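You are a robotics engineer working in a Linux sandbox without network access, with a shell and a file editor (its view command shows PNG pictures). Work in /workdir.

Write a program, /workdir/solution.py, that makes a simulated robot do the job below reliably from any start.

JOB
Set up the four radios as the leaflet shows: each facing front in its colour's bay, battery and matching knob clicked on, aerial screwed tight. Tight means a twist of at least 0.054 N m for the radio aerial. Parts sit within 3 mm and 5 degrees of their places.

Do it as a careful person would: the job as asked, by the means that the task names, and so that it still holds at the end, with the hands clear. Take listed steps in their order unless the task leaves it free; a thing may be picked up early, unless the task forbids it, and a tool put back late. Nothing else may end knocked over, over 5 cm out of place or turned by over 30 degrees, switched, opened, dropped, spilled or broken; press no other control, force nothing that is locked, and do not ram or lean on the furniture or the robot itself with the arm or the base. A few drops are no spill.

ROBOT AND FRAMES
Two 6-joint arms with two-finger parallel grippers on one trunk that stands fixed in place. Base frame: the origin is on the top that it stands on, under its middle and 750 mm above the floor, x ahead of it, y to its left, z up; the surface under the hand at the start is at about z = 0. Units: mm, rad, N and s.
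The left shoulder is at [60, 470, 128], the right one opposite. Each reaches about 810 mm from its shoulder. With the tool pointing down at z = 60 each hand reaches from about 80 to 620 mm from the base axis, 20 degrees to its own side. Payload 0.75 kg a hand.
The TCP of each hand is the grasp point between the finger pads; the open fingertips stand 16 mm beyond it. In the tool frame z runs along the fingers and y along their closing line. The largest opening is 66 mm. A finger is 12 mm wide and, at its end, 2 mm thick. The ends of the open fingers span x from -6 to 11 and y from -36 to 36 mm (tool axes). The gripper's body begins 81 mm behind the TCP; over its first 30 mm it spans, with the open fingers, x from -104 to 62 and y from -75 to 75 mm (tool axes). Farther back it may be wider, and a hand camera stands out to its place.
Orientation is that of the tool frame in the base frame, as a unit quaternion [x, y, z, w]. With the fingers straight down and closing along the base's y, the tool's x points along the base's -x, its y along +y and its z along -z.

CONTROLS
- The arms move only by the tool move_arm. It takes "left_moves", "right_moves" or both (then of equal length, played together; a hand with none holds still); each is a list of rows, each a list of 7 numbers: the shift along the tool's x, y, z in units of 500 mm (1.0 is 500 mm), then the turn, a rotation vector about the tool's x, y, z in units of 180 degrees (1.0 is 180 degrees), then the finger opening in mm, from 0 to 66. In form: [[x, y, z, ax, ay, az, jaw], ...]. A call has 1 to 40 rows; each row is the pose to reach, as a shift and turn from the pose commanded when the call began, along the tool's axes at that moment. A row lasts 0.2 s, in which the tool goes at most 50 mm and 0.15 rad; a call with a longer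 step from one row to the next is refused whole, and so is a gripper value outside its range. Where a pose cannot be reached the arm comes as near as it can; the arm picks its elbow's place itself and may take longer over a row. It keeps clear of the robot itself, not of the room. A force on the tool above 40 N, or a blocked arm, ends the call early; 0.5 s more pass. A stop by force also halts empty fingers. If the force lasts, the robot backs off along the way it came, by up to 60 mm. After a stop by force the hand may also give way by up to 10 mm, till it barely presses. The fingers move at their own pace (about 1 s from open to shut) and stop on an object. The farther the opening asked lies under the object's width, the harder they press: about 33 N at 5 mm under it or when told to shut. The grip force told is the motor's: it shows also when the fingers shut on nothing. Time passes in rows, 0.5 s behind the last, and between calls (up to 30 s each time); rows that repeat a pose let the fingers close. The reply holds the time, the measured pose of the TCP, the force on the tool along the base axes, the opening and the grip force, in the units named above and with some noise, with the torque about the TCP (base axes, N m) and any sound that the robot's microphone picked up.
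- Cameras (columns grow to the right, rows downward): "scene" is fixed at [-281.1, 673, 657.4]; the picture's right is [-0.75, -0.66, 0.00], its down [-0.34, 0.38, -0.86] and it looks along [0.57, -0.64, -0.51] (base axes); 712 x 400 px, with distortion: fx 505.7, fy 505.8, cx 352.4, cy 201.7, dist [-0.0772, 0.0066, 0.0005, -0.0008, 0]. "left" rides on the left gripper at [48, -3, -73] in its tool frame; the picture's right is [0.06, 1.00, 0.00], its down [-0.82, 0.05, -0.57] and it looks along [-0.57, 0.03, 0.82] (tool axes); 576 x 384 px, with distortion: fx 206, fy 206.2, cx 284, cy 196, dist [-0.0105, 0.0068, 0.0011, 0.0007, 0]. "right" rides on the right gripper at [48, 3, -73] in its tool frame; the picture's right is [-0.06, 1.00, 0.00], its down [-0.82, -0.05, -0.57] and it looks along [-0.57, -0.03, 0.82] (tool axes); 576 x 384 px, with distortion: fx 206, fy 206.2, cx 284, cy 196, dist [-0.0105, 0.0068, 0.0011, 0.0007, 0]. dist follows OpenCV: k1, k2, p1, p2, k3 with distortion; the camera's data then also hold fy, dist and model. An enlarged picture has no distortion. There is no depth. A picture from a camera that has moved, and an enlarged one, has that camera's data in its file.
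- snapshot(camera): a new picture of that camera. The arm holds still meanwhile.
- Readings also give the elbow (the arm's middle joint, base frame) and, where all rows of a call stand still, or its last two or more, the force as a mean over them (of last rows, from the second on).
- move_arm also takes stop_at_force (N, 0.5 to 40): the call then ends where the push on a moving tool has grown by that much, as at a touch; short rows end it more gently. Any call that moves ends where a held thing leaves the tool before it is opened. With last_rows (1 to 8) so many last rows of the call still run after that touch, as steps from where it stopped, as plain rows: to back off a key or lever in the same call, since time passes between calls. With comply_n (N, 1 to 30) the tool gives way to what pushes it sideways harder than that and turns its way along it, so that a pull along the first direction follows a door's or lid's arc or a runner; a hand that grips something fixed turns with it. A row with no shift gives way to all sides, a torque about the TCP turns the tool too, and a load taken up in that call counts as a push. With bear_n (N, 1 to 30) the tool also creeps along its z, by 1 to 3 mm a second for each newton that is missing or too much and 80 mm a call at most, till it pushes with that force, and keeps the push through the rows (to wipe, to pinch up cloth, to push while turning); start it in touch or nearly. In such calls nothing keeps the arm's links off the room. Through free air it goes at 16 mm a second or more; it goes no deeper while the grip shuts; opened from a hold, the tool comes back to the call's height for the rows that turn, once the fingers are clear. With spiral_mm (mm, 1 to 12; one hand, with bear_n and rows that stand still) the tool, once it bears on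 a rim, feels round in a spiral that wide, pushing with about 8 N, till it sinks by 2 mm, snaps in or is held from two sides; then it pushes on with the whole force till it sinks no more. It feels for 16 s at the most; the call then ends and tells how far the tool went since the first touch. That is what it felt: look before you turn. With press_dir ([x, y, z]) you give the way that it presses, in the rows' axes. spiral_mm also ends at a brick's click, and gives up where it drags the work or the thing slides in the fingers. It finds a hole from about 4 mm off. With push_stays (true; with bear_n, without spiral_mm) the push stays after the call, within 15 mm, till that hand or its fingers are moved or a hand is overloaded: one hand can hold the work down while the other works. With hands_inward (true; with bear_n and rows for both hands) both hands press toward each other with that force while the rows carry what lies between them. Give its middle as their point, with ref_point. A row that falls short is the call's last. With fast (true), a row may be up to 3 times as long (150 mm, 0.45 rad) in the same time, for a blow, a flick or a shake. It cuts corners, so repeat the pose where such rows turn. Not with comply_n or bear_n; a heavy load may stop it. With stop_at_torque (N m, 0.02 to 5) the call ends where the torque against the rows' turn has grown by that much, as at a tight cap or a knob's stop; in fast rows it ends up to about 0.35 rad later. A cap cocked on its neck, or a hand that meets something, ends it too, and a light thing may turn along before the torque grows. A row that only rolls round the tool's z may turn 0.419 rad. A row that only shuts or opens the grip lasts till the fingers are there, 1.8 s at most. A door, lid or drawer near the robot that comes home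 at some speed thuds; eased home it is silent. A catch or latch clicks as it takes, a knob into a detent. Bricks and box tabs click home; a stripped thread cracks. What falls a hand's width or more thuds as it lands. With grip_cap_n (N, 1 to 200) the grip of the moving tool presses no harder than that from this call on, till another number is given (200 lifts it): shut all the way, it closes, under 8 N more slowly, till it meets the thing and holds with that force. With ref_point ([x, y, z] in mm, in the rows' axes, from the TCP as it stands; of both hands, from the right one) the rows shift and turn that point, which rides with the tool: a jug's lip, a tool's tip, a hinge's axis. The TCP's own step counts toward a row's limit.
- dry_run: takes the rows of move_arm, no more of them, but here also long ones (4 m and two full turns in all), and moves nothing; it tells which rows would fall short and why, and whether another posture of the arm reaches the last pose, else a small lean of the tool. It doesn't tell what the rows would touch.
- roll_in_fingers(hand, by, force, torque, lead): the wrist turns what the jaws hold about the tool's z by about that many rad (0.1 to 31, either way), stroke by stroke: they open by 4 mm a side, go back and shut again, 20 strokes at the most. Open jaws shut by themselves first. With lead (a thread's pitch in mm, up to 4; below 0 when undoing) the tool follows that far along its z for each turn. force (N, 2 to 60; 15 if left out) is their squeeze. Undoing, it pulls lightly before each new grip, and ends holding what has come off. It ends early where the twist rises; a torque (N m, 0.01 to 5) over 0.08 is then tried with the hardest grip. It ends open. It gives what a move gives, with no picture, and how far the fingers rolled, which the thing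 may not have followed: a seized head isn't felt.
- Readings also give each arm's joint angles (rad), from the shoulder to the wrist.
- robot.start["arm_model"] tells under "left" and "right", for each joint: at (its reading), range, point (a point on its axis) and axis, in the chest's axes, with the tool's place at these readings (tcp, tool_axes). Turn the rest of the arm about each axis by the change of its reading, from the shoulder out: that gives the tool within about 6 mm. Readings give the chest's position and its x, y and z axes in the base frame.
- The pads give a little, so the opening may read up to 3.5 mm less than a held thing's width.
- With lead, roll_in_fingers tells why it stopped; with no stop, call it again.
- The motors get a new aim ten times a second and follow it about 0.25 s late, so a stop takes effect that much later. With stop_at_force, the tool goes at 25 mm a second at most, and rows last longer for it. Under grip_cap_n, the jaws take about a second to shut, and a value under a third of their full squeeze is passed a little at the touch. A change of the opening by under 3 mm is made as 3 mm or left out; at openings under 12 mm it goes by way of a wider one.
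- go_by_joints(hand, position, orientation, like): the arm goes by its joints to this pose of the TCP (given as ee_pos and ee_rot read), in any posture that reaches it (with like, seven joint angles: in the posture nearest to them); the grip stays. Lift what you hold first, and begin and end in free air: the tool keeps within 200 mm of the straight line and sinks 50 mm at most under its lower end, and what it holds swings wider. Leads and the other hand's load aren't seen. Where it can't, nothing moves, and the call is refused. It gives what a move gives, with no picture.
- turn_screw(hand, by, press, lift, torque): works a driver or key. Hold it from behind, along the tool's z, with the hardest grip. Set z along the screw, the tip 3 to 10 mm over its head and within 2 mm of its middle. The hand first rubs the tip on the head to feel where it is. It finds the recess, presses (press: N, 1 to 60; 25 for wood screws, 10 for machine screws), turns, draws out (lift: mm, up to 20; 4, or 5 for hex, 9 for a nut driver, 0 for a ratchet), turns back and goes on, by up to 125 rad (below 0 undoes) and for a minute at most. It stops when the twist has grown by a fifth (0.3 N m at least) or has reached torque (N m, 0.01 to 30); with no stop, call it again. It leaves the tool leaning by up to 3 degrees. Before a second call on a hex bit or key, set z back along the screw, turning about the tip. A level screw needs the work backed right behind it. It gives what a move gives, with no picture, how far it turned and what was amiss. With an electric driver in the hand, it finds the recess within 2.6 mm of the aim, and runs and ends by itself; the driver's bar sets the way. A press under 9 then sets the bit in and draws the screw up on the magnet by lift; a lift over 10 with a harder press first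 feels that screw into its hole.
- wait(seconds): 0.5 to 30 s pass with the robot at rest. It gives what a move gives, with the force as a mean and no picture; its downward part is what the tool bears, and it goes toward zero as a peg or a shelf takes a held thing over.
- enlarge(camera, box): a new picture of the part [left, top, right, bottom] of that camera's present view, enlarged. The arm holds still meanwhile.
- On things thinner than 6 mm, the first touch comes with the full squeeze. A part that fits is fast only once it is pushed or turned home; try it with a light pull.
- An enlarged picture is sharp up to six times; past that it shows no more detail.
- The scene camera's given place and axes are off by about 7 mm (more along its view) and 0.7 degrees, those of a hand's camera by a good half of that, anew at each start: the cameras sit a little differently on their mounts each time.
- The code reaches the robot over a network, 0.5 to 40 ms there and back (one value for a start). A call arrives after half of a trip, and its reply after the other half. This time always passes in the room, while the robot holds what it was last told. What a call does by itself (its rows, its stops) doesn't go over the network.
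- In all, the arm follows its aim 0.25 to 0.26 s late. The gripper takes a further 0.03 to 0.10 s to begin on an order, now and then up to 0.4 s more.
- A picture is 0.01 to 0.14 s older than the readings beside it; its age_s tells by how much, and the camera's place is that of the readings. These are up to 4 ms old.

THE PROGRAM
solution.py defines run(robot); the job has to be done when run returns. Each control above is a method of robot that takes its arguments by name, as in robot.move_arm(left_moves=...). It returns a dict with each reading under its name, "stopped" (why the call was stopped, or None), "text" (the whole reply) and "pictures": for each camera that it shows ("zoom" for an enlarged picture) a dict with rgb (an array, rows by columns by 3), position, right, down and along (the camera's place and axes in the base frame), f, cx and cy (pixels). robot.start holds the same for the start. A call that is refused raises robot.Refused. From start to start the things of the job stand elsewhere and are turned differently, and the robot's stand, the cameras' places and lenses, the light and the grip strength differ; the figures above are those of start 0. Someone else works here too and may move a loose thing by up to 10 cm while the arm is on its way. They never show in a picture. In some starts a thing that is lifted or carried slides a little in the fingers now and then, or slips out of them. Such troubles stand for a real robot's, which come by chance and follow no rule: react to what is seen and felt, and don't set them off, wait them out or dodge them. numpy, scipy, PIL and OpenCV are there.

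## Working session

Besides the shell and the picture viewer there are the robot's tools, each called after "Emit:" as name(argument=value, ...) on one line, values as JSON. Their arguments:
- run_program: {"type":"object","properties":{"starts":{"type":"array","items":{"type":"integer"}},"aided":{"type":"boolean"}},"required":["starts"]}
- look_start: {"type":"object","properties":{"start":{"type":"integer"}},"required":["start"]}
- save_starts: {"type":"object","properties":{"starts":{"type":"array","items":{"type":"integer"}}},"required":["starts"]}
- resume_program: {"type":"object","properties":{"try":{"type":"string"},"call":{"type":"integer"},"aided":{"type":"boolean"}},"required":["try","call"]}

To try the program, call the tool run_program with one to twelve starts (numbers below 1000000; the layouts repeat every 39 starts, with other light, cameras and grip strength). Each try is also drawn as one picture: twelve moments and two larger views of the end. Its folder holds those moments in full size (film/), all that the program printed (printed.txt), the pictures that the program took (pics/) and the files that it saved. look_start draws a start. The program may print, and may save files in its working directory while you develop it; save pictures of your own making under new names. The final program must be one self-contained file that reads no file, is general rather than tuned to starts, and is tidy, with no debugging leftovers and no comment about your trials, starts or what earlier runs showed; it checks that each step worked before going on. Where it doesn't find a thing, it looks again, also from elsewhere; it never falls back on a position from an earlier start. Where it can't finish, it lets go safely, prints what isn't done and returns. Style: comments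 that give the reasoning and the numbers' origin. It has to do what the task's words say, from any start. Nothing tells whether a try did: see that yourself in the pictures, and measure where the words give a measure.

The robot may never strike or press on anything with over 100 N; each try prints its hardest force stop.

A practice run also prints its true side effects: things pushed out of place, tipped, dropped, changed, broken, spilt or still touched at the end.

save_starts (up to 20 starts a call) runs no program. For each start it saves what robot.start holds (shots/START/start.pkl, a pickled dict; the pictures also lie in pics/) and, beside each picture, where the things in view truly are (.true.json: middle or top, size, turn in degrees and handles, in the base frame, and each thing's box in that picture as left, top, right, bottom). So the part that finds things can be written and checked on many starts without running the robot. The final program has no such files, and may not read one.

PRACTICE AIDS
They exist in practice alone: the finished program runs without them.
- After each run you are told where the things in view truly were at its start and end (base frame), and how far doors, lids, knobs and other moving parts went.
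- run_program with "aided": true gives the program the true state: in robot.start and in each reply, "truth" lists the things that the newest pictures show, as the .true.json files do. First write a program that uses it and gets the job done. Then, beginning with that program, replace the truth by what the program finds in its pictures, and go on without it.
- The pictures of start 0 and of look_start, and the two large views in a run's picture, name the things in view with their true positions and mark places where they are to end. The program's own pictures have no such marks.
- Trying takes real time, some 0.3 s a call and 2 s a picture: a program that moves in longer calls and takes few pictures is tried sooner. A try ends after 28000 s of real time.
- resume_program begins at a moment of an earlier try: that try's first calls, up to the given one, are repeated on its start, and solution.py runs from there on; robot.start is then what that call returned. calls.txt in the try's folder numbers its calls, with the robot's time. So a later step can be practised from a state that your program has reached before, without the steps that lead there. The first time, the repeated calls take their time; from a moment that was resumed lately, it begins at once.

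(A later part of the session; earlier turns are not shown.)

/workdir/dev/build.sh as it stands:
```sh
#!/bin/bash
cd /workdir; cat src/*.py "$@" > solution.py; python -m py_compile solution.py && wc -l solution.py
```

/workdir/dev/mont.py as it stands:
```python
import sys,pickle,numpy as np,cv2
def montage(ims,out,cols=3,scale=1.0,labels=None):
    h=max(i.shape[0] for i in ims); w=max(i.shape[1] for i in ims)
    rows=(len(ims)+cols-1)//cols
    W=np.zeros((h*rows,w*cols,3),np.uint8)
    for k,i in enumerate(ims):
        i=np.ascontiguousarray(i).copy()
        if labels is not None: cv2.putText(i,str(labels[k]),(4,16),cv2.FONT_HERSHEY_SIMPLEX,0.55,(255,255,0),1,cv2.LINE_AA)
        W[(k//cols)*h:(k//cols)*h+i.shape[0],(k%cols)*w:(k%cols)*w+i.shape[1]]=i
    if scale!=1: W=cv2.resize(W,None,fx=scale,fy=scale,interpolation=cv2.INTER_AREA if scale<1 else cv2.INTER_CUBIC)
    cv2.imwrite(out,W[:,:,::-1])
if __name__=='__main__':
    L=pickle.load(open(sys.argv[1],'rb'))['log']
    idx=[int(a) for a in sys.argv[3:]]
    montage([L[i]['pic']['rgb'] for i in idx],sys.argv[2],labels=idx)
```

```bash
cd /workdir; cat src/d_vision.py
```

```text
# ---------------------------------------------------------------- pictures

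def finger_corners(width):
    """One finger's corners in the tool frame, at its tip and well back, on the side of +y."""
    y = width / 2
    return np.array([(-2.4, y, 16), (7.6, y, 16), (-2.4, y + 2, 16), (7.6, y + 2, 16),
                     (-16, y, -65), (28, y, -65), (-16, y + 32, -65), (30, y + 32, -65)])


class View:
    """A hand camera's picture, with the joint readings at which it was taken."""

    def __init__(self, arm, picture):
        self.arm, self.width = arm, arm.width
        self.q = arm.chain.solve(camera_pose(picture) @ inverse(arm.mount), arm.q)
        self.focal = np.array([picture['f'], picture.get('fy', picture['f'])])
        self.centre = np.array([picture['cx'], picture['cy']])
        self.dist = picture.get('dist')
        image = cv2.GaussianBlur(picture['rgb'].astype(np.float32), (0, 0), 0.7)
        self.size = np.array(image.shape[1::-1])
        if arm.white is None:
            arm.white = self.table_colour(image)
        self.image = image / arm.white      # the table reads 1 in each channel, whatever the light
        self.tints = {}
        self.update()

    @staticmethod
    def table_colour(image):
        """In an overview, the table is the brighter of the nearly colourless things above the fingers."""
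        pixels = image[:len(image) // 3].reshape(-1, 3)
        pixels = pixels[pixels.min(1) >= min(0.78, np.quantile(pixels.min(1) / (pixels.max(1) + 1), 0.8))
                        * (pixels.max(1) + 1)]
        light = pixels.sum(1)
        return np.median(pixels[light >= 0.8 * np.quantile(light, 0.9)], 0).astype(np.float32)

    def update(self):
        """Takes over the arm's present calibration."""
        self.tool = self.arm.tool_at(self.q)
        self.T = self.tool @ self.arm.eye()
        mask = np.zeros(self.image.shape[:2], np.uint8)
        for side in (-1, 1):
            corners = apply(inverse(self.arm.eye()), finger_corners(self.width) * (1, side, 1))
            cv2.fillConvexPoly(mask, cv2.convexHull(self.project(corners).astype(np.int32)), 1)
        self.fingers = cv2.dilate(mask, np.ones((3 + 2 * int(self.focal[0] / 150),) * 2, np.uint8))

    def project(self, points):
        """From the camera frame to pixels."""
        xy = points[..., :2] / np.maximum(points[..., 2:], 1.0)
        if self.dist is not None:
            k1, k2, p1, p2 = self.dist[:4]
            r2 = np.minimum(np.sum(xy * xy, -1, keepdims=True), 4.0)
            xy = xy * (1 + k1 * r2 + k2 * r2 * r2 + 2 * (xy @ (p2, p1))[..., None]) + r2 * (p2, p1)
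        return self.centre + self.focal * xy

    def pixels(self, points):
        return self.project(apply(inverse(self.T), points))

    def on_level(self, pixel, z):
        """Where the line of sight through a pixel meets that height (the slight distortion left out)."""
        ray = self.T[:3, :3] @ np.r_[(pixel - self.centre) / self.focal, 1]
        return self.T[:3, 3] + ray * (z - self.T[2, 3]) / min(ray[2], -0.01)

    def shows(self, pixels, in_front=False):
        """Which pixels lie in the picture and clear of the fingers, or are known to be in front of them."""
        inside = np.all((pixels > 3) & (pixels < self.size - 4), -1)
        u, v = np.moveaxis(np.clip(pixels, 0, self.size - 1).astype(int), -1, 0)
        return inside & ((self.fingers[v, u] == 0) | in_front)

    @staticmethod
    def sample(image, pixels):
        pixels = np.ascontiguousarray(pixels, np.float32)
        return cv2.remap(image, pixels, None, cv2.INTER_LINEAR, borderMode=cv2.BORDER_REPLICATE)

    def tint(self, name):
        """How well each pixel fits a colour, from 0 to 1. Yellow needs a high saturation to part it
        from the boards' wood, whose hue is near."""
        if name not in self.tints:
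            hue, saturation, value = cv2.split(cv2.cvtColor(self.image, cv2.COLOR_RGB2HSV))
            if name == 'black':
                fit = (0.42 - value) / 0.12
            elif name == 'grey':
                fit = np.minimum((0.26 - saturation) / 0.1, (value - 0.3) / 0.1)
            else:
                middle, spread, least = {'red': (2, 18, 0.35), 'yellow': (50, 14, 0.58), 'green': (135, 45, 0.25),
                                         'blue': (222, 30, 0.33), 'wood': (33, 14, 0.18)}[name]
                off = np.abs((hue - middle + 180) % 360 - 180)
                fit = np.minimum.reduce([(spread - off) / 5, (saturation - least) / 0.1, (value - 0.15) / 0.08])
            self.tints[name] = np.clip(fit, 0, 1).astype(np.float32)
        return self.tints[name]

    def outline(self, part, T, others):
        """The edges of part, standing at T, that this picture should show, in the part's frame."""
        eye = apply(inverse(T), self.T[:3, 3])
        points, along, out, silhouette = part.shape.outline(eye)
        world = apply(T, points)
        # Nothing between the fingers is hidden by them, but black shows only against the gap, and only in outline.
        black = part.tint == 'black'
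        between = np.abs(apply(inverse(self.tool), world)[:, 1]) < self.width / 2 + (-0.5 if black else 2)
        keep = self.shows(self.pixels(world), between) & (silhouette | (not black))
        keep &= points[:, 2] >= part.buried - 0.5
        keep[keep] = ~part.shape.hides(points[keep], eye)
        for other in others:
            if other is not part and keep.any():
                back = inverse(other.T if other.in_hand is None else self.tool @ other.in_hand)
                keep[keep] = ~other.shape.hides(apply(back, world[keep]), apply(back, self.T[:3, 3]), 0.5)
        return points[keep], along[keep], out[keep], silhouette[keep]

    def edges_near(self, pixels, normals, reach, dark=False):
        """For each pixel the offset along its normal to the likeliest edge, and that edge's contrast.
        For a dark thing, only edges count that get lighter along the normal."""
        offsets = np.arange(-reach - 1.5, reach + 1.51, 0.5)
        lines = pixels[:, None] + offsets[:, None] * normals[:, None]
        sideways = normals[:, None, ::-1] * (1, -1)
        profile = sum(self.sample(self.image, lines + k * sideways) for k in (-1.5, 0, 1.5)) / 3
        slope = profile[:, 2:] - profile[:, :-2]
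        slope = np.linalg.norm(np.maximum(slope, 0) if dark else slope, axis=2)
        before, peak, after = slope[:, :-2], slope[:, 1:-1], slope[:, 2:]
        offsets = offsets[2:-2]
        merit = np.where((peak >= before) & (peak > after), np.sqrt(peak) * np.exp(-0.5 * (offsets / reach) ** 2), 0)
        best = np.arange(len(merit)), merit.argmax(1)
        between = (before[best] - after[best]) / np.minimum(before[best] - 2 * peak[best] + after[best], -1e-9)
        return offsets[best[1]] + np.clip(between, -1, 1) / 4, np.where(merit[best] > 0, peak[best], 0)


def normals_in_picture(view, to_camera, points, along, out=None):
    """The pixels of edge points and the edges' normals there, on the side of `out` if that is given."""
    pixels = view.project(apply(to_camera, points))
    normals = unit(view.project(apply(to_camera, points + 0.2 * along)) - pixels)[:, ::-1] * (-1, 1)
    if out is not None:
        normals[np.sum(normals * (view.project(apply(to_camera, points + out)) - pixels), 1) < 0] *= -1
    return pixels, normals


def spread(across, up, tilt, yaw):
    """Uncertainty of a part's pose, in mm and degrees."""
    return np.array([across, across, up, tilt * DEG, tilt * DEG, yaw * DEG])


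class Sighting:
    """A part's pose fitted to the edges in one picture, starting from a guess that is good to within
    the first of reaches (mm). The fit is held toward `expected` by the uncertainty `doubt`."""

    def __init__(self, view, part, guess, doubt, others=(), reaches=(2.0, 1.2, 0.8, 0.5, 0.5), expected=None):
        self.view, self.part, self.T = view, part, guess
        self.support, self.count = 0.0, 0
        expected = guess if expected is None else expected
        for reach in reaches:
            points, along, out, silhouette = view.outline(part, self.T, others)
            if len(points) < 12:
                self.support = 0.0
                return
            to_camera = inverse(view.T) @ self.T
            pixels, normals = normals_in_picture(view, to_camera, points, along, out)
            scale = view.focal[0] / np.median(apply(to_camera, points)[:, 2])       # pixels per mm
            offsets, contrast = view.edges_near(pixels, normals, max(2.0, reach * scale), part.tint == 'black')
            slopes = np.stack([np.sum((view.project(apply(to_camera, points + 0.01 * axis)) - pixels) * normals, 1)
                               for axis in (X, Y, Z)], 1) / 0.01
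            J = np.c_[slopes, np.cross(points, slopes)]
            # An edge is good to a fraction of a pixel plus what the shapes lack; one that is faint,
            # or a crease in a rounded surface, counts for less.
            noise = (0.7 + 0.3 * scale) * np.where(silhouette | (part.shape is CHARGER), 1.0, 2.0)
            trust = np.clip((contrast - 0.015) / 0.04, 0, 1) / noise ** 2
            off, step = to_twist(inverse(expected) @ self.T), np.zeros(6)
            for _ in range(4):
                weights = trust / (1 + ((offsets - J @ step) / max(0.6, reach * scale / 2.5)) ** 2)
                H = J.T @ (J * weights[:, None])
                step = np.linalg.solve(H + np.diag(doubt ** -2.0), J.T @ (weights * offsets) - off / doubt ** 2)
            self.T = self.T @ from_twist(step)
            rest = offsets - J @ step
            self.support = np.mean((np.abs(rest) < max(0.9, 0.45 * scale)) & (contrast > 0.025))
        self.count = len(points)
        self.in_camera = inverse(view.T) @ self.T
        # What this picture alone says of the pose, as six equations, none trusted beyond 0.2 mm or 0.1 degrees.
        floor = spread(0.2, 0.2, 0.1, 0.1)
        u, s, v = np.linalg.svd(J * floor * np.sqrt(weights)[:, None], full_matrices=False)
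        self.rows = (s / np.hypot(1, s))[:, None] * v / floor
        self.rest = u.T @ (rest * np.sqrt(weights)) / np.hypot(1, s)

    def misfit(self, in_camera):
        return self.rows @ to_twist(inverse(self.in_camera) @ in_camera) - self.rest


def scan(views, part, T, slides, others=()):
    """Slides the part's outline over a lattice of shifts. Gives the best score and pose; the score is
    near 1 if the outline lies on edges, with the part's colour inside and not outside."""
    step = np.linalg.norm(slides[1] - slides[0])
    total, weight = np.zeros(len(slides)), 1e-6
    for view in views:
        points, along, out, silhouette = view.outline(part, T, others)
        eye = apply(inverse(T), view.T[:3, 3])
        # A view that shows little of the outline says little, or a part could be "found" behind any other.
        whole, _, _, rim = part.shape.outline(eye)
        share = min(1.0, 1.4 * silhouette.sum() / np.sum(rim & (whole[:, 2] >= part.buried - 0.5)))
        silhouette &= ~part.shape.hides(eye + 3 * (points + 2 * out - eye), eye)    # not against itself
        pick = np.linspace(0, len(points) - 1, min(len(points), 110)).astype(int)
        if silhouette[pick].sum() < 6:
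            continue
        points, along, out, silhouette = points[pick], along[pick], out[pick], silhouette[pick]
        to_camera = inverse(view.T) @ T
        _, normals = normals_in_picture(view, to_camera, points, along, out)
        gap = max(1.5, step * view.focal[0] / np.median(apply(to_camera, points)[:, 2]))
        slid = view.pixels(apply(T, points) + slides[:, None])
        inner, outer = slid - gap * normals, slid + gap * normals
        contrast = np.linalg.norm(view.sample(view.image, inner) - view.sample(view.image, outer), axis=2)
        tint = view.tint(part.tint)
        border = (view.sample(tint, inner) * (1 - 0.7 * view.sample(tint, outer)))[:, silhouette]
        total += share * (0.4 * np.minimum(contrast / 0.2, 1).mean(1) + 0.6 * border.mean(1))
        weight += share
    best = total.argmax()
    return total[best] / max(weight, 0.35 * len(views)), shift(*slides[best]) @ T


def ground_grid(middle, reach, level):
    """Points 3 mm apart, up to reach from middle along x and y."""
    line = np.arange(-reach, reach, 3.0)
    return np.stack(np.meshgrid(middle[0] + line, middle[1] + line, [level], indexing='ij'), -1)[:, :, 0]


def tint_map(views, tint, grid, probes):
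    """For each grid point, how well the views show that colour at the probes' offsets from it."""
    total, seen = 0.0, 0.0
    for view, probe in itertools.product(views, probes):
        pixels = view.pixels(grid + probe)
        shown = view.shows(pixels)
        total, seen = total + shown * view.sample(view.tint(tint), pixels), seen + shown
    return total / (seen + 0.3)


def likely_spots(views, part, grid, count):
    """Up to count grid points where all views show the part's colour along an upright line and
    something else around it."""
    height, radius = part.shape.height, 16 if part.shape.is_round else 42
    core = tint_map(views, part.tint, grid, [f * height * Z for f in (0.45, 0.65, 0.85)])
    ring = tint_map(views, part.tint, grid, [turn(Z * a * DEG) @ (radius, 0, 0.65 * height) for a in range(0, 360, 60)])
    merit = cv2.GaussianBlur(core - 0.8 * ring, (0, 0), radius / 16)
    spots = []
    while len(spots) < count and merit.max() > 0.2:
        spots.append(grid[np.unravel_index(merit.argmax(), merit.shape)])
        merit[np.linalg.norm(grid - spots[-1], axis=2) < 0.7 * radius] = 0
    return spots


def search(views, part, spots, others=(), yaws=range(0, 360, 15)):
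    """The best standing pose of the part near each spot, with its score, best first."""
    found = []
    for spot in spots:
        if part.shape.is_round:
            _, T = scan(views, part, shift(*spot), lattice(9, 1.5), others)
            found.append(scan(views, part, T, lattice(2, 1), others))
            continue
        rough = [scan(views, part, upright(*spot, yaw * DEG), lattice(15, 3), others) for yaw in yaws]
        rough.sort(key=lambda hit: -hit[0])
        found.append(max((scan(views, part, T @ upright(0, 0, 0, yaw * DEG), lattice(3, 1), others)
                          for _, T in rough[:4] for yaw in (-8, -4, 0, 4, 8)), key=lambda hit: hit[0]))
    return sorted(found, key=lambda hit: -hit[0])


class EdgeMap:
    """Where a view has edges, by direction and spread over reach mm, so that very many poses can be
    tried quickly. What the fingers and the known parts cover is left out."""

    DIRECTIONS = 12

    def __init__(self, view, part, others, reach):
        self.view = view
        covered = view.fingers.copy()
        for other in others:
            for hull in other.shape.hulls if other is not part and other.tint else ():
                seen = apply(inverse(view.T) @ other.T, hull)
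                if seen[:, 2].min() > 20:
                    cv2.fillConvexPoly(covered, cv2.convexHull(view.project(seen).astype(np.int32)), 1)
        covered[[0, -1]] = covered[:, [0, -1]] = 1
        self.open = cv2.dilate(covered, np.ones((3, 3), np.uint8)) == 0
        # A battery hardly stands out from the table, so a step of 0.075 in brightness counts in full.
        gx, gy = (cv2.Sobel(view.image, -1, *order, scale=1 / 4) for order in ((1, 0), (0, 1)))
        cos2, sin2 = (cv2.GaussianBlur(np.sum(g, 2), (0, 0), 0.8) for g in (gx * gx - gy * gy, 2 * gx * gy))
        strength = self.open * np.clip((np.hypot(cos2, sin2) ** 0.5 - 0.025) / 0.05, 0, 1)
        radius = max(1, round(reach * view.focal[0] / view.T[2, 3]))
        disc = cv2.getStructuringElement(cv2.MORPH_ELLIPSE, (2 * radius + 1,) * 2)

        def widened(image):
            return cv2.GaussianBlur(cv2.dilate(image.astype(np.float32), disc), (0, 0), radius / 2) * self.open

        self.edges = np.array([widened(strength * np.maximum(np.cos(np.arctan2(sin2, cos2) - angle), 0) ** 4)
                               for angle in np.arange(self.DIRECTIONS) * 2 * math.pi / self.DIRECTIONS])
        self.inside = widened(view.tint(part.tint))
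        self.outside = widened(1 - view.tint(part.tint) * (part.tint != 'grey'))


def sweep(maps, part, T, slides):
    """Like scan, for a part in any attitude and on edge maps: the best score and pose."""
    shape, found, shown = part.shape, 0.0, 0.0
    core = np.concatenate([hull.mean(0) + 0.6 * (hull[::len(hull) // 8] - hull.mean(0)) for hull in shape.hulls[:2]])
    for edge_map in maps:
        view = edge_map.view
        eye = apply(inverse(T), view.T[:3, 3])
        points, along, out, silhouette = shape.outline(eye)
        pick = np.flatnonzero(~shape.hides(points, eye) & (silhouette | (part.tint == 'grey')))
        pick = pick[np.linspace(0, len(pick) - 1, 48).astype(int)]
        _, normals = normals_in_picture(view, inverse(view.T) @ T, points[pick], along[pick])
        half_turns = np.arctan2(*normals.T[::-1]) / math.pi
        direction = np.round(half_turns * EdgeMap.DIRECTIONS).astype(int) % EdgeMap.DIRECTIONS
        values, counts = [], []
        for probes, image, layer in ((points[pick], edge_map.edges, (direction,)), (core, edge_map.inside, ()),
                                     ((points + 3 * out)[pick[::3]], edge_map.outside, ())):
            pixels = np.clip(view.pixels(apply(T, probes) + slides[:, None]) + 0.5, 0, view.size - 1).astype(int)
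            where = pixels[..., 1], pixels[..., 0]
            values.append(image[layer + where].mean(1))
            counts.append(edge_map.open[where].mean(1))
        found, shown = found + np.array(values), shown + np.array(counts)
    score = np.prod(found / (shown + 0.15), 0)
    return score.max(), shift(*slides[score.argmax()]) @ T


def attitudes(part):
    """For each way in which a part may come to rest, its poses all round, over the origin."""
    tips = {'radio': (90 * X, -90 * X, 90 * Y, -90 * Y),
            'battery': (30 * X, -30 * X, 55 * X, -55 * X, 90 * X, 90 * Y, 110 * Y, 70 * Y)}.get(part.name, (90 * X,))
    return [[upright(0, 0, 0, yaw * DEG) @ part.shape.resting(turn(tip * DEG))
             for yaw in (range(0, 360, 15) if tip.any() or not part.shape.is_round else (0,))]
            for tip in (0 * X, *tips)]


def fit_pose(views, part, T, others):
    """Fits a pose that is good to some millimetres to several views at once. Gives its merit and the
    pose: the share of its edges that were found, and more or less for a dark patch seen or missed."""
    doubt = spread(5, 5, 8, 8)
    for reach in (5, 4, 3, 2, 1.5, 1):
        sightings = [s for s in (Sighting(view, part, T, doubt, others, (reach,)) for view in views) if s.count]
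        errors, step = [s.misfit(inverse(s.view.T) @ T) for s in sightings], np.zeros(6)
        for _ in range(5):      # a view that has caught on something else loses its say
            H, pull = np.diag(doubt ** -2.0), np.zeros(6)
            for s, error in zip(sightings, errors):
                weight = 1 / (1 + np.sum((error + s.rows @ step) ** 2) / 20)
                H, pull = H + weight * s.rows.T @ s.rows, pull - weight * s.rows.T @ error
            step = np.linalg.solve(H, pull)
        T = T @ from_twist(step)
    sightings = [Sighting(view, part, T, spread(0.5, 0.5, 0.5, 0.5), others, (1.5, 1, 0.7)) for view in views]
    whole = sum(len(part.shape.outline(apply(inverse(T), view.T[:3, 3]))[0]) for view in views)
    support = sum(s.support * s.count for s in sightings) / max(sum(s.count for s in sightings), 0.35 * whole)
    signs = []
    for sighting in sightings if part.shape.telltale else ():
        (points, normal), view = part.shape.telltale, sighting.view
        pixels = view.pixels(apply(sighting.T, points))
        facing = unit(apply(inverse(T), view.T[:3, 3]) - points.mean(0)) @ normal
        if facing > 0.2 and view.shows(pixels).all():
            light = view.sample(view.image, pixels[None]).max(2)
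            if np.quantile(light, 0.06) < 0.62 * np.median(light):
                signs.append(0.1)
            elif facing > 0.35:     # seen more nearly edge on, it may blur away
                signs.append(-0.1)
    return support + max(signs, default=0.0), T


def all_round(part, step=18):
    """Rotations step degrees apart, from upright to past level. The rest follow by half a turn."""
    for tip in range(0, 120, step):
        for bearing in np.linspace(0, 360, max(1, round(360 * math.sin(tip * DEG) / step)), endpoint=False):
            for spin in range(0, {'radio': 360, 'battery': 180}.get(part.name, 1), step):
                yield turn(Z * bearing * DEG) @ turn(X * tip * DEG) @ turn(Z * (spin - bearing) * DEG)


def identify(views, part, place, level, others, possible):
    """The best possible pose of the part near that place, on or a little over that level, and its merit.
    A fallen part may lean on anything, so every attitude is tried, from coarse to fine."""
    shape, step = part.shape, {'knob': 4, 'aerial': 5}.get(part.name, 8)
    coarse, fine = ([EdgeMap(view, part, others, reach) for view in views] for reach in (0.6 * step, 2.0))

    def turned(T, vector):
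        return T @ shift(*shape.middle) @ pose(turn(vector)) @ shift(*-shape.middle)

    def ranked(hits):
        return sorted((hit for hit in hits if possible(hit[1])), key=lambda hit: -hit[0])

    slides = np.concatenate([lattice(3 * step, step) + z * Z for z in range(0, int(level) + 17, step)])
    starts = []
    for _, T in ranked(sweep(coarse, part, shift(*place[:2]) @ shape.resting(R), slides) for R in all_round(part)):
        if len(starts) < 12 and all(np.abs(apply(T - other, shape.corners)).max() > 2.2 * step for other in starts):
            starts.append(T)
    slides, hits = np.concatenate([lattice(3, 3) + z * Z for z in (-3, 0, 3)]), []
    for T in starts:
        for angle in (8 * DEG, 8 * DEG, 4 * DEG):
            score, T = max((sweep(fine, part, turned(T, angle * axis), slides)
                            for axis in (0 * X, X, -X, Y, -Y, Z, -Z)), key=lambda hit: hit[0])
        hits.append((score, T))
    fits = ranked(fit_pose(views, part, T, others) for _, T in ranked(hits)[:5])
    if not fits:
        return 0.0, None
    # The outlines are nearly the same after a slide along the part, or half a turn about any of its axes;
    # those of a knob, which is as high as wide, after a quarter turn too.
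    quarters = [turn(Z * a * DEG) @ X * math.pi / 2 for a in range(0, 360, 45) if part.name == 'knob']
    fits = ranked(fits + [fit_pose(views, part, turned(fits[0][1], quarter), others) for quarter in quarters])
    fits = ranked(fits + [fit_pose(views, part, fits[0][1] @ shift(z=z), others) for z in (-7, 7)])
    fits = ranked(fits + [fit_pose(views, part, turned(fits[0][1], math.pi * axis), others) for axis in (X, Y, Z)])
    merit, T = fits[0]
    return (merit + sweep(fine, part, T, np.zeros((1, 3)))[0]) / 2, T


def board_outline(views, near):
    """A board's pose but for a half turn: its rectangle has wood just inside and, unlike a wooden
    floor, none just outside. None if there is no such place."""
    grid = ground_grid(near, 240, 0.0)
    wood = tint_map(views, 'wood', grid, [BOARD_TOP * Z]).astype(np.float32)
    cells, hits = ground_grid((0, 0), 180, 0.0), []
    for yaw in np.arange(0, 180, 2) * DEG:
        beyond = np.max(np.abs(cells @ turn(Z * yaw))[..., :2] - BOARD.boxes[0][1][:2], -1)
        kernel = -np.sign(beyond) * (np.abs(beyond) < 10)
        merit = cv2.filter2D(wood, -1, kernel / np.sum(kernel > 0), borderType=cv2.BORDER_CONSTANT)
        hits.append((merit.max(), upright(*grid[np.unravel_index(merit.argmax(), merit.shape)], yaw)))
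    score, T = max(hits, key=lambda hit: hit[0])
    return T if score > 0.3 else None


def charger_from_labels(view):
    """The charger's pose as this view sees it, from two or more of its labels; None without them.
    Good to some millimetres even before the arm is calibrated."""
    blobs = []
    for colour, x in zip(COLOURS, BAY_X):
        mask = (view.tint(colour) > 0.5).astype(np.uint8)
        for contour in cv2.findContours(mask, cv2.RETR_EXTERNAL, cv2.CHAIN_APPROX_NONE)[0]:
            if len(contour) < 30 or not view.shows(contour[:, 0]).all():
                continue
            flat = np.array([view.on_level(p, CHARGER_TOP)[:2] for p in contour[::2, 0]], np.float32)
            middle, sides, _ = cv2.minAreaRect(flat)
            if 40 < max(sides) < 66 and 15 < min(sides) < 30 and cv2.contourArea(flat) > 0.75 * np.prod(sides):
                blobs.append((x, np.array(middle)))
    best = []
    for (x1, p1), (x2, p2) in itertools.combinations(blobs, 2):
        if x1 != x2 and abs(np.linalg.norm((p2 - p1) / (x2 - x1)) - 1) < 0.2:
            row = [(x, p) for x, p in blobs if np.linalg.norm(p1 + (x - x1) * (p2 - p1) / (x2 - x1) - p) < 14]
            if len(row) > len(best):
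                best = row
    if not best:
        return None
    (x1, p1), (x2, p2) = best[0], best[-1]
    guess = upright(*p1, 0, math.atan2(*(p2 - p1)[::-1])) @ shift(-x1, -LABEL_Y)
    labels = np.array([(x, LABEL_Y, CHARGER_TOP) for x, _ in best])
    pixels = view.pixels([(*p, CHARGER_TOP) for _, p in best])
    loose = spread(30, 10, 2, 10) if not view.arm.cal[:6].any() else spread(30, 3, 0.6, 10)

    def misfit(v):
        return np.r_[(view.pixels(apply(guess @ from_twist(v * loose), labels)) - pixels).ravel() / 0.5, v]

    return guess @ from_twist(least_squares(misfit, np.zeros(6)).x * loose)


def calibrate_mount(arm, views):
    """Finds how the camera sits on the hand from three edges of each finger: the tip, the far inner
    edge and the near outer edge."""
    lines = []
    for view in views:
        y = view.width / 2
        ends = [((-1.6, y, 16), (6.8, y, 16)), ((-2.7, y, 14), (-7.2, y, -14)),
                ((8.1, y + 2.4, 14), (15.1, y + 11.3, -14))]
        points = np.concatenate([np.linspace(a, b, 14) for a, b in ends])
        along = np.repeat([unit(np.subtract(b, a)) for a, b in ends], 14, 0)
        lines.append((np.r_[points, points * (1, -1, 1)], np.r_[along, along * (1, -1, 1)]))

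    def contrast(move):
        total = 0.0
        for view, (points, along) in zip(views, lines):
            pixels, normals = normals_in_picture(view, inverse(arm.mount @ shift(*move)), points, along)
            inner, outer = (view.sample(view.tint('black'), pixels[None] + k * normals) for k in (-5, 5))
            total += np.abs(inner - outer).sum()
        return total

    mount = np.zeros(6)
    for radius, step in ((12, 2.0), (2, 0.7)):
        line = np.arange(-radius, radius + 0.01, step)
        mount[:3] = max((mount[:3] + move for move in itertools.product(line, repeat=3)), key=contrast)
    for reach in (8, 5, 3, 3):
        targets = []
        for view, (points, along) in zip(views, lines):
            pixels, normals = normals_in_picture(view, inverse(arm.mount @ from_twist(mount)), points, along)
            offsets, strength = view.edges_near(pixels, normals, reach)
            targets.append((pixels + offsets[:, None] * normals, normals * (strength > 0.03)[:, None]))

        def misfit(v):
            back = inverse(arm.mount @ from_twist(v))
            return np.concatenate([np.sum((view.project(apply(back, points)) - pixels) * normals, 1)
                                   for view, (points, _), (pixels, normals) in zip(views, lines, targets)]
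                                  + [v / Arm.SPREAD[12:18]])

        mount = least_squares(misfit, mount, loss='soft_l1', x_scale=Arm.SPREAD[12:18]).x
    arm.cal[12:18] = mount
    arm.mount_misfit = misfit


def calibrate(arm, sightings, movable):
    """Fits the arm's calibration, and the places of the movable parts, to all its sightings."""
    count = len(arm.cal)
    views = {s.view for s in sightings}
    scales = np.r_[Arm.SPREAD, np.tile([30, 30, 10 * DEG], len(movable))]

    def places(v):
        moved = {part: part.T @ upright(x, y, 0, yaw) for part, (x, y, yaw) in zip(movable, v[count:].reshape(-1, 3))}
        return {s.part: moved.get(s.part, s.part.T) for s in sightings}

    def misfit(scaled):
        v = scaled * scales
        cameras = {view: inverse(arm.tool_at(view.q, v[:count]) @ arm.eye(v[:count])) for view in views}
        at = places(v)
        errors = [s.misfit(cameras[s.view] @ at[s.part]) for s in sightings]
        # A sighting that is far off, as of a part that was moved since, loses its say.
        errors = [e * (1 + e @ e / 20) ** -0.4 for e in errors]
        fingers = arm.mount_misfit(v[12:18])
        return np.concatenate(errors + [0.5 * fingers / (1 + fingers ** 2) ** 0.25, scaled])

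    start = np.r_[arm.cal, np.zeros(3 * len(movable))] / scales
    v = least_squares(misfit, start, max_nfev=15, ftol=1e-3, diff_step=1e-5).x * scales
    arm.cal = v[:count]
    for part, T in places(v).items():
        part.T = T
    for view in views:
        view.update()
```

```bash
cd /workdir; cat dev/pp.py; awk 'NR>=150 && NR<=420' runs/063_start36/calls.txt | awk '{printf "%s:%s:%s ", $1,$2,substr($4,1,4)}' | fold -w 200; echo; ls runs/063_start36/pics | sed -n '1,400p' | grep png | tr '\n' ' ' | fold -w 200
```

```text
import sys,glob,re,cv2,numpy as np
from mont import montage
run,a,b=sys.argv[1],int(sys.argv[2]),int(sys.argv[3]);kind=sys.argv[4] if len(sys.argv)>4 else ''
fs=sorted((int(re.search(r'/(\d+)_',f[f.rfind('/'):]).group(1)),f) for f in glob.glob(f'/workdir/runs/{run}/pics/*{kind}.png'))
fs=[(i,f) for i,f in fs if a<=i<=b]
n=int(sys.argv[5]) if len(sys.argv)>5 else 20
if len(fs)>n: fs=[fs[int(k)] for k in np.linspace(0,len(fs)-1,n)]
print([i for i,_ in fs])
montage([cv2.resize(cv2.imread(f)[:,:,::-1],(576,384)) for _,f in fs],'/workdir/pics/a.png',cols=4,scale=0.8,labels=[i for i,_ in fs])
150:221.2:move 151:222.7:move 152:222.7:enla 153:224.7:move 154:230.9:move 155:232.6:move 156:232.6:enla 157:232.7:snap 158:232.7:enla 159:233.5:move 160:233.5:enla 161:233.5:snap 162:233.6:enla 163:2
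34.3:move 164:235.0:move 165:235.7:move 166:236.5:move 167:237.2:move 168:242.4:move 169:242.5:enla 170:242.5:snap 171:242.6:enla 172:243.7:move 173:246.1:move 174:247.4:move 175:247.4:enla 176:250.7:
move 177:251.4:move 178:251.5:enla 179:252.9:move 180:253.8:move 181:254.6:move 182:255.9:move 183:256.6:move 184:257.4:move 185:258.1:move 186:259.2:move 187:260.7:move 188:260.7:enla 189:262.9:move 
190:268.7:move 191:270.5:move 192:270.5:enla 193:270.5:snap 194:270.6:enla 195:271.3:move 196:272.0:move 197:272.1:enla 198:272.1:snap 199:272.1:enla 200:272.9:move 201:273.6:move 202:274.3:move 203:2
75.1:move 204:275.8:move 205:278.7:move 206:278.7:enla 207:278.7:snap 208:278.8:enla 209:279.5:move 210:280.7:move 211:282.8:move 212:284.1:move 213:284.1:enla 214:288.1:move 215:295.9:move 216:296.8:
move 217:296.8:enla 218:297.9:move 219:298.8:move 220:299.5:move 221:300.4:move 222:301.2:move 223:301.9:move 224:302.6:move 225:303.9:move 226:305.5:move 227:305.5:enla 228:308.8:move 229:317.5:move 
230:319.4:move 231:320.3:move 232:320.4:enla 233:321.4:enla 234:323.2:move 235:323.2:enla 236:324.4:enla 237:325.2:move 238:325.9:move 239:326.7:move 240:326.7:enla 241:327.8:enla 242:328.6:move 243:3
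29.4:move 244:330.1:move 245:330.8:move 246:347.5:move 247:350.4:move 248:350.4:enla 249:351.5:enla 250:352.8:move 251:353.5:move 252:353.5:enla 253:354.9:enla 254:355.7:move 255:356.4:move 256:357.1:
move 257:357.9:move 258:358.6:move 259:375.3:move 260:378.2:move 261:378.2:enla 262:379.3:enla 263:379.4:snap 264:379.4:enla 265:380.6:move 266:381.3:move 267:381.3:enla 268:382.3:enla 269:383.2:move 
270:384.0:move 271:384.7:move 272:385.4:move 273:402.1:move 274:405.1:move 275:405.1:enla 276:406.2:enla 277:407.4:move 278:408.2:move 279:408.2:enla 280:409.1:enla 281:409.9:move 282:410.7:move 283:4
11.4:move 284:412.1:move 285:412.8:move 286:413.6:move 287:430.3:move 288:433.2:move 289:433.2:enla 290:434.6:enla 291:435.8:move 292:436.5:move 293:436.5:enla 294:438.0:enla 295:438.7:move 296:439.5:
move 297:440.2:move 298:440.9:move 299:441.6:move 300:454.8:move 301:454.8:enla 302:455.9:enla 303:457.7:move 304:458.4:move 305:458.4:enla 306:459.7:enla 307:460.6:move 308:461.3:move 309:462.1:move 
310:462.8:move 311:463.5:move 312:480.0:move 313:482.9:move 314:482.9:enla 315:484.2:enla 316:484.3:snap 317:484.4:enla 318:485.5:move 319:487.0:move 320:487.1:enla 321:489.6:dry_ 322:491.3:move 323:4
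93.6:move 324:494.4:move 325:495.1:move 326:495.8:move 327:496.5:move 328:497.3:move 329:498.0:move 330:498.7:move 331:499.4:move 332:500.5:move 333:502.3:move 334:503.2:move 335:504.2:move 336:505.3:
move 337:506.2:move 338:506.2:enla 339:507.2:move 340:508.2:move 341:508.9:move 342:510.0:move 343:510.7:move 344:511.4:move 345:512.2:move 346:513.8:move 347:515.3:move 348:515.3:enla 349:518.6:move 
350:520.3:move 351:521.3:move 352:521.3:enla 353:522.4:enla 354:524.3:move 355:524.3:enla 356:525.3:enla 357:526.1:move 358:526.9:move 359:527.6:move 360:528.3:move 361:528.3:enla 362:529.6:enla 363:5
30.4:move 364:531.2:move 365:531.9:move 366:532.6:move 367:533.3:move 368:550.0:move 369:553.0:move 370:553.0:enla 371:554.1:enla 372:554.2:snap 373:554.2:enla 374:555.4:move 375:556.1:move 376:556.1:
enla 377:557.4:enla 378:558.2:move 379:559.0:move 380:559.7:move 381:560.4:move 382:577.1:move 383:580.0:move 384:580.0:enla 385:581.5:enla 386:582.6:move 387:583.4:move 388:583.4:enla 389:584.6:enla 
390:585.4:move 391:586.1:move 392:586.8:move 393:587.6:move 394:588.3:move 395:605.0:move 396:607.9:move 397:607.9:enla 398:609.1:enla 399:610.3:move 400:611.0:move 401:611.0:enla 402:612.3:enla 403:6
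13.1:move 404:613.8:move 405:614.5:move 406:615.2:move 407:616.0:move 408:616.7:move 409:627.6:move 410:630.5:move 411:630.5:enla 412:632.0:enla 413:633.2:move 414:634.1:move 415:634.1:enla 416:635.3:
enla 417:636.2:move 418:636.9:move 419:637.6:move 420:654.3:move 
000_left.png 000_right.png 000_scene.png 005_right.png 007_zoom.png 010_zoom.png 012_right.png 014_right.png 017_right.png 019_right.png 022_right.png 024_right.png 027_right.png 029_right.png 032_rig
ht.png 034_right.png 038_left.png 040_zoom.png 043_zoom.png 045_left.png 047_left.png 050_left.png 052_left.png 054_left.png 057_left.png 061_left.png 064_left.png 068_left.png 070_left.png 073_left.p
ng 075_left.png 079_zoom.png 090_zoom.png 096_zoom.png 097_right.png 098_zoom.png 1004_zoom.png 1009_zoom.png 1010_zoom.png 1012_zoom.png 1013_zoom.png 1018_zoom.png 1019_zoom.png 1026_zoom.png 1027_z
oom.png 103_zoom.png 1041_zoom.png 104_right.png 1051_zoom.png 1055_zoom.png 1056_zoom.png 1058_zoom.png 1059_zoom.png 105_zoom.png 1065_zoom.png 1066_zoom.png 1072_zoom.png 1073_zoom.png 1089_zoom.pn
g 1099_zoom.png 1103_zoom.png 1104_zoom.png 1106_zoom.png 1107_zoom.png 1112_zoom.png 1113_zoom.png 1120_zoom.png 1121_zoom.png 1139_zoom.png 113_zoom.png 1149_zoom.png 114_right.png 1154_zoom.png 115
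5_zoom.png 1157_zoom.png 1158_zoom.png 115_zoom.png 1165_zoom.png 1166_zoom.png 1178_zoom.png 1188_zoom.png 1192_zoom.png 119_zoom.png 1215_zoom.png 1226_zoom.png 1230_zoom.png 1231_zoom.png 1235_zoom
.png 1236_zoom.png 123_zoom.png 1243_zoom.png 1244_zoom.png 1245_left.png 1246_zoom.png 1258_zoom.png 1268_zoom.png 1272_zoom.png 1273_zoom.png 1276_zoom.png 1277_zoom.png 1284_zoom.png 1285_zoom.png 
1301_zoom.png 1311_zoom.png 1315_zoom.png 1316_zoom.png 1321_zoom.png 1322_zoom.png 1328_zoom.png 1329_zoom.png 1335_zoom.png 1341_zoom.png 1349_zoom.png 134_zoom.png 1353_zoom.png 1361_zoom.png 1367_
zoom.png 1377_zoom.png 1381_zoom.png 1382_zoom.png 1385_zoom.png 1386_zoom.png 1393_zoom.png 1394_zoom.png 1399_zoom.png 139_zoom.png 1405_zoom.png 140_right.png 1414_zoom.png 141_zoom.png 1420_zoom.p
ng 1426_zoom.png 1434_zoom.png 1437_zoom.png 1447_zoom.png 144_zoom.png 1451_zoom.png 1452_zoom.png 1455_zoom.png 1456_zoom.png 145_right.png 1463_zoom.png 1464_zoom.png 1469_zoom.png 146_zoom.png 147
7_zoom.png 1482_zoom.png 1488_zoom.png 1493_zoom.png 1500_zoom.png 1504_zoom.png 1514_zoom.png 1518_zoom.png 1519_zoom.png 1521_zoom.png 1522_zoom.png 1527_zoom.png 1528_zoom.png 1529_right.png 1530_z
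oom.png 1537_zoom.png 1538_zoom.png 1539_right.png 153_zoom.png 1540_zoom.png 1543_zoom.png 1544_zoom.png 154_right.png 1551_zoom.png 1552_zoom.png 1553_right.png 1554_zoom.png 1557_zoom.png 1558_zoom
.png 155_zoom.png 1567_zoom.png 1568_zoom.png 1569_right.png 1570_zoom.png 1573_zoom.png 1574_zoom.png 1581_zoom.png 1582_zoom.png 1586_zoom.png 1587_zoom.png 1595_zoom.png 1596_zoom.png 1599_zoom.png
 1600_zoom.png 1609_zoom.png 160_zoom.png 1610_zoom.png 1611_right.png 1612_zoom.png 1615_zoom.png 1633_zoom.png 1644_zoom.png 1648_zoom.png 1649_zoom.png 1651_zoom.png 
```

```bash
cd /workdir/dev; python pp.py 063_start36 214 320 "" 20; cd ..; dev/build.sh dev/hook.py
```

```text
[216, 220, 222, 226, 227, 236, 242, 247, 263, 266, 267, 272, 281, 284, 294, 296, 297, 301, 310, 314]
2275 solution.py
```

View /workdir/pics/a.png

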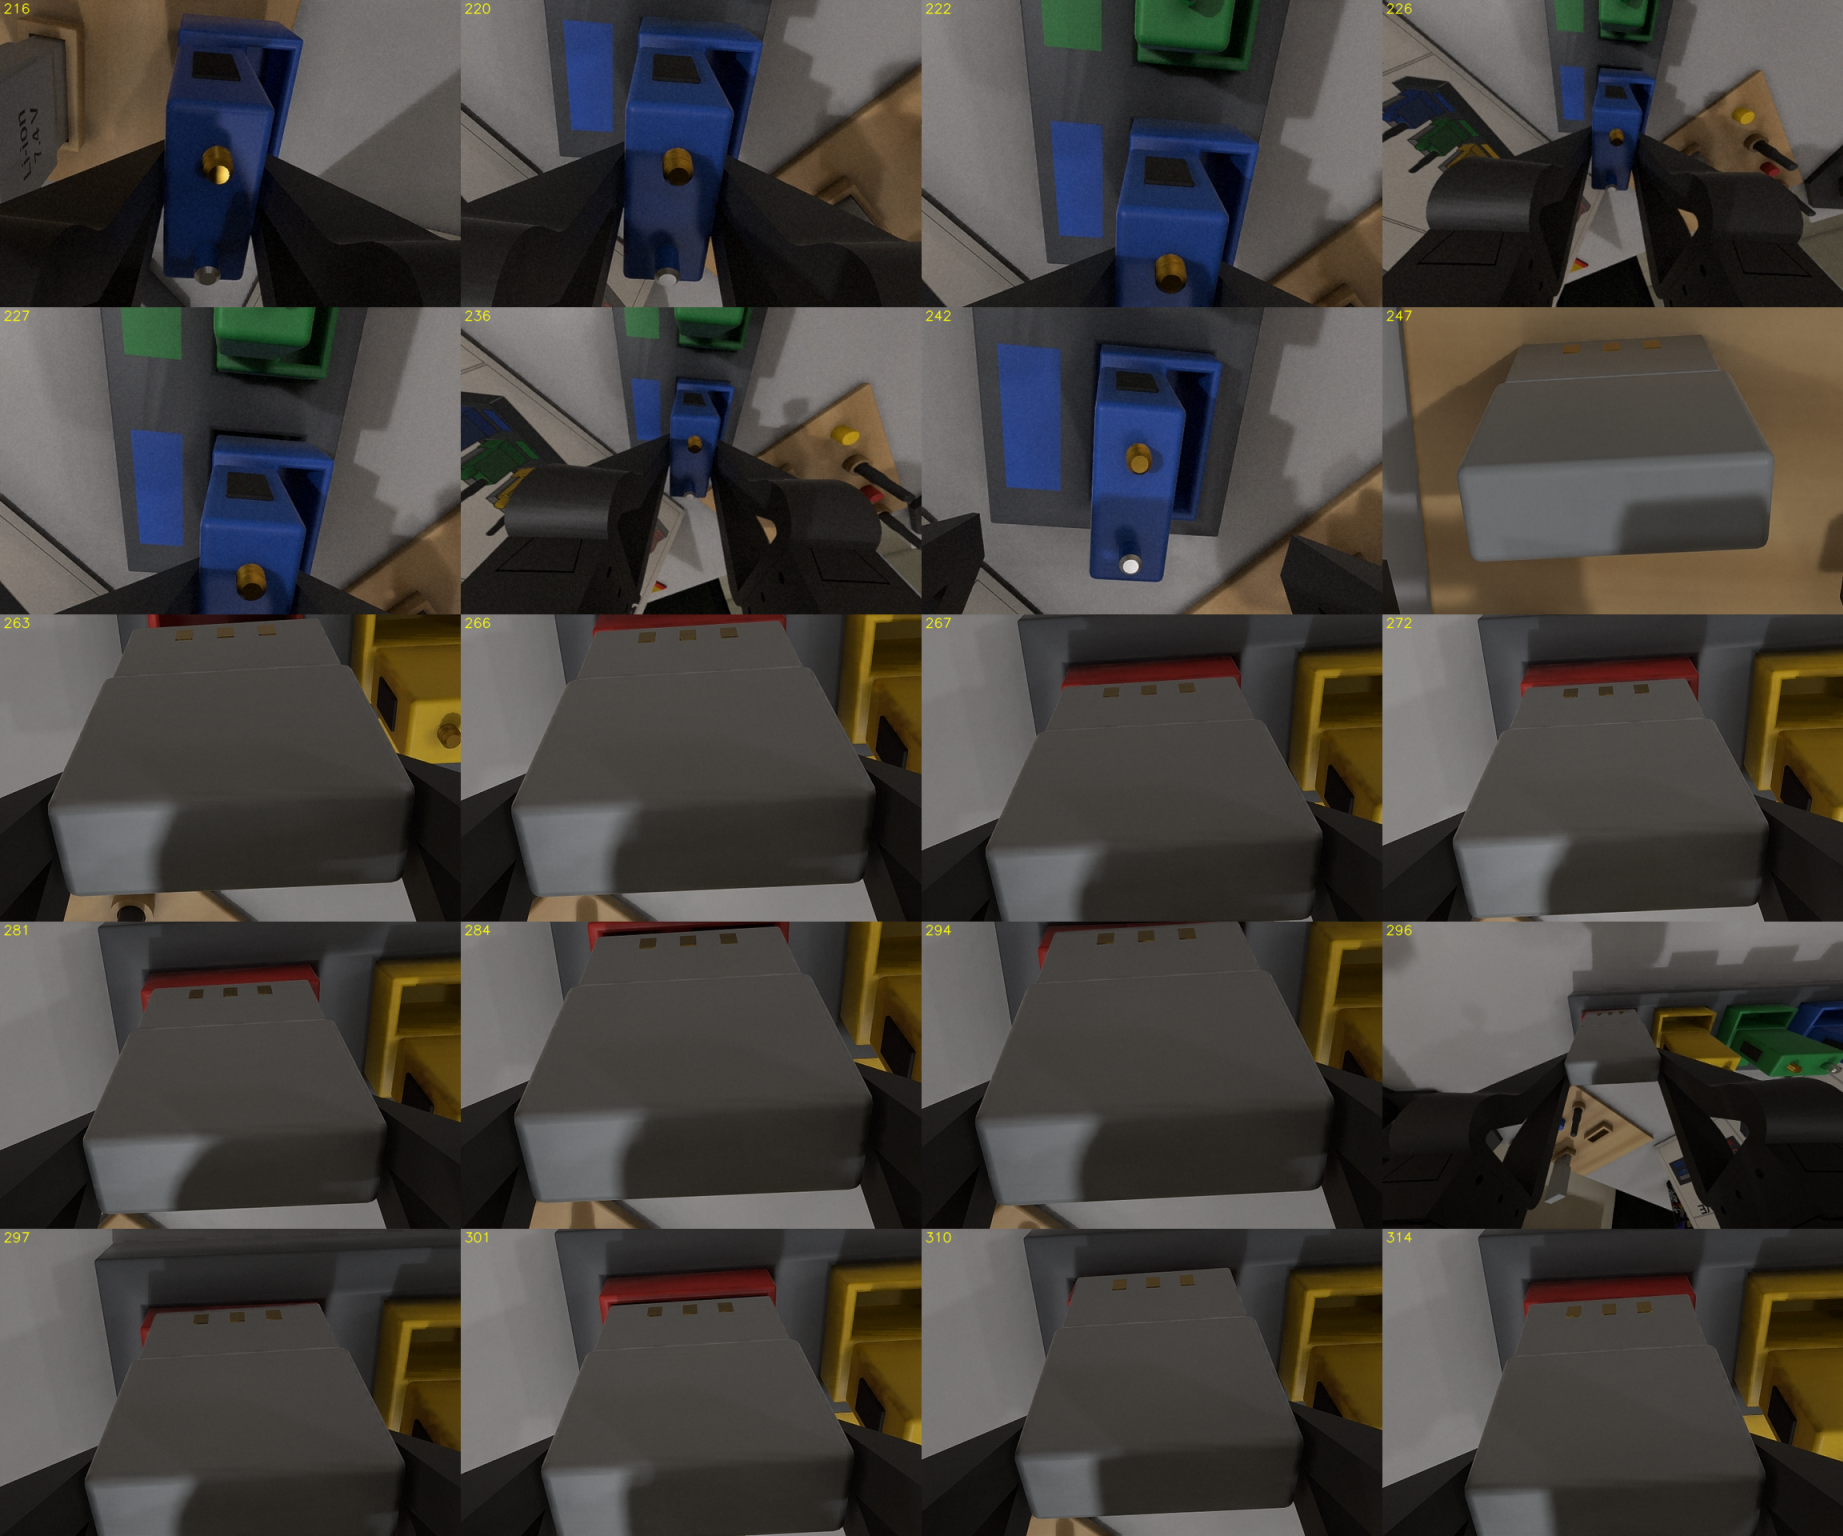

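```bash
cd /workdir; ls shots | tr '\n' ' '; echo; cat dev/ly4.py | head -40; ls shots/0 shots/0/pics 2>/dev/null; cd dev; python pp.py 063_start36 25 35 right 8
```

```text
0 1 10 11 12 13 14 15 16 17 18 19 2 3 4 5 6 7 8 9 
from lc import *
import time
for k,(name,job,part,far,near,t) in enumerate(cases()):
    if k%2!=int(sys.argv[1]) or not near: continue
    job.parts=[p for p in job.parts if p.T[2,3]>-100];job.fixtures+=[Part('holders',SOCKETS,T=b.T) for b in job.parts if b.name=='board']
    m,T=identify(near,part,shift(*np.array(t['centre'])-part.shape.middle),job.parts)
    job.take_as(part,T)
    if tilt_of(part.T)<LEANS: print(name,part.name,'stands',part.T[:3,3],part.buried);continue
    t0=time.time();out=[]
    try:
      for _ in range(3):
        h,G=job.plan_turn(part)
        out.append('%s m%.0f o%.0f pick z%s x%.1f -> %s tilt %.0f z%s'%(h.arm.side[0],h.merit,h.opening,(part.T@h.grasp)[:3,2].round(1),(part.T@h.grasp)[2,0],G[:2,3].round(),tilt_of(G)/DEG,(G@h.grasp)[:3,2].round(1)))
        part.T=G
        if tilt_of(G)<LEANS: break
    except Trouble as e: out.append(str(e))
    print(name,part.name,'%.2f'%m,t['centre'],t['tilt'],' || '.join(out),'%.0fs'%(time.time()-t0),flush=True)
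shots/0:
pics
start.pkl

shots/0/pics:
000_left.json
000_left.png
000_left.true.json
000_right.json
000_right.png
000_right.true.json
000_scene.json
000_scene.png
000_scene.true.json
[27, 29, 32, 34]
```

View /workdir/pics/a.png

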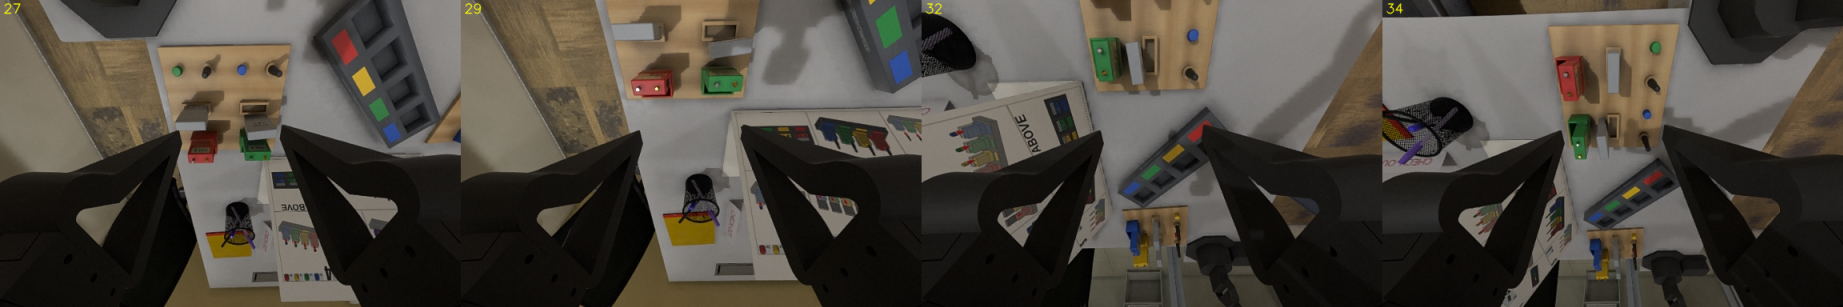

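Emit:
save_starts(starts=[20,21,22,23,24,25,26,27,28,29,30,31,32,33,34,35,36,37,38])

```text
shots/20: start.pkl, pics/000_scene.true.json, pics/000_right.true.json, pics/000_left.true.json
shots/21: start.pkl, pics/000_scene.true.json, pics/000_right.true.json, pics/000_left.true.json
shots/22: start.pkl, pics/000_scene.true.json, pics/000_right.true.json, pics/000_left.true.json
shots/23: start.pkl, pics/000_scene.true.json, pics/000_right.true.json, pics/000_left.true.json
shots/24: start.pkl, pics/000_scene.true.json, pics/000_right.true.json, pics/000_left.true.json
shots/25: start.pkl, pics/000_scene.true.json, pics/000_right.true.json, pics/000_left.true.json
shots/26: start.pkl, pics/000_scene.true.json, pics/000_right.true.json, pics/000_left.true.json
shots/27: start.pkl, pics/000_scene.true.json, pics/000_right.true.json, pics/000_left.true.json
shots/28: start.pkl, pics/000_scene.true.json, pics/000_right.true.json, pics/000_left.true.json
shots/29: start.pkl, pics/000_scene.true.json, pics/000_right.true.json, pics/000_left.true.json
shots/30: start.pkl, pics/000_scene.true.json, pics/000_right.true.json, pics/000_left.true.json
shots/31: start.pkl, pics/000_scene.true.json, pics/000_right.true.json, pics/000_left.true.json
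shots/32: start.pkl, pics/000_scene.true.json, pics/000_right.true.json, pics/000_left.true.json
shots/33: start.pkl, pics/000_scene.true.json, pics/000_right.true.json, pics/000_left.true.json
shots/34: start.pkl, pics/000_scene.true.json, pics/000_right.true.json, pics/000_left.true.json
shots/35: start.pkl, pics/000_scene.true.json, pics/000_right.true.json, pics/000_left.true.json
shots/36: start.pkl, pics/000_scene.true.json, pics/000_right.true.json, pics/000_left.true.json
shots/37: start.pkl, pics/000_scene.true.json, pics/000_right.true.json, pics/000_left.true.json
shots/38: start.pkl, pics/000_scene.true.json, pics/000_right.true.json, pics/000_left.true.json
```

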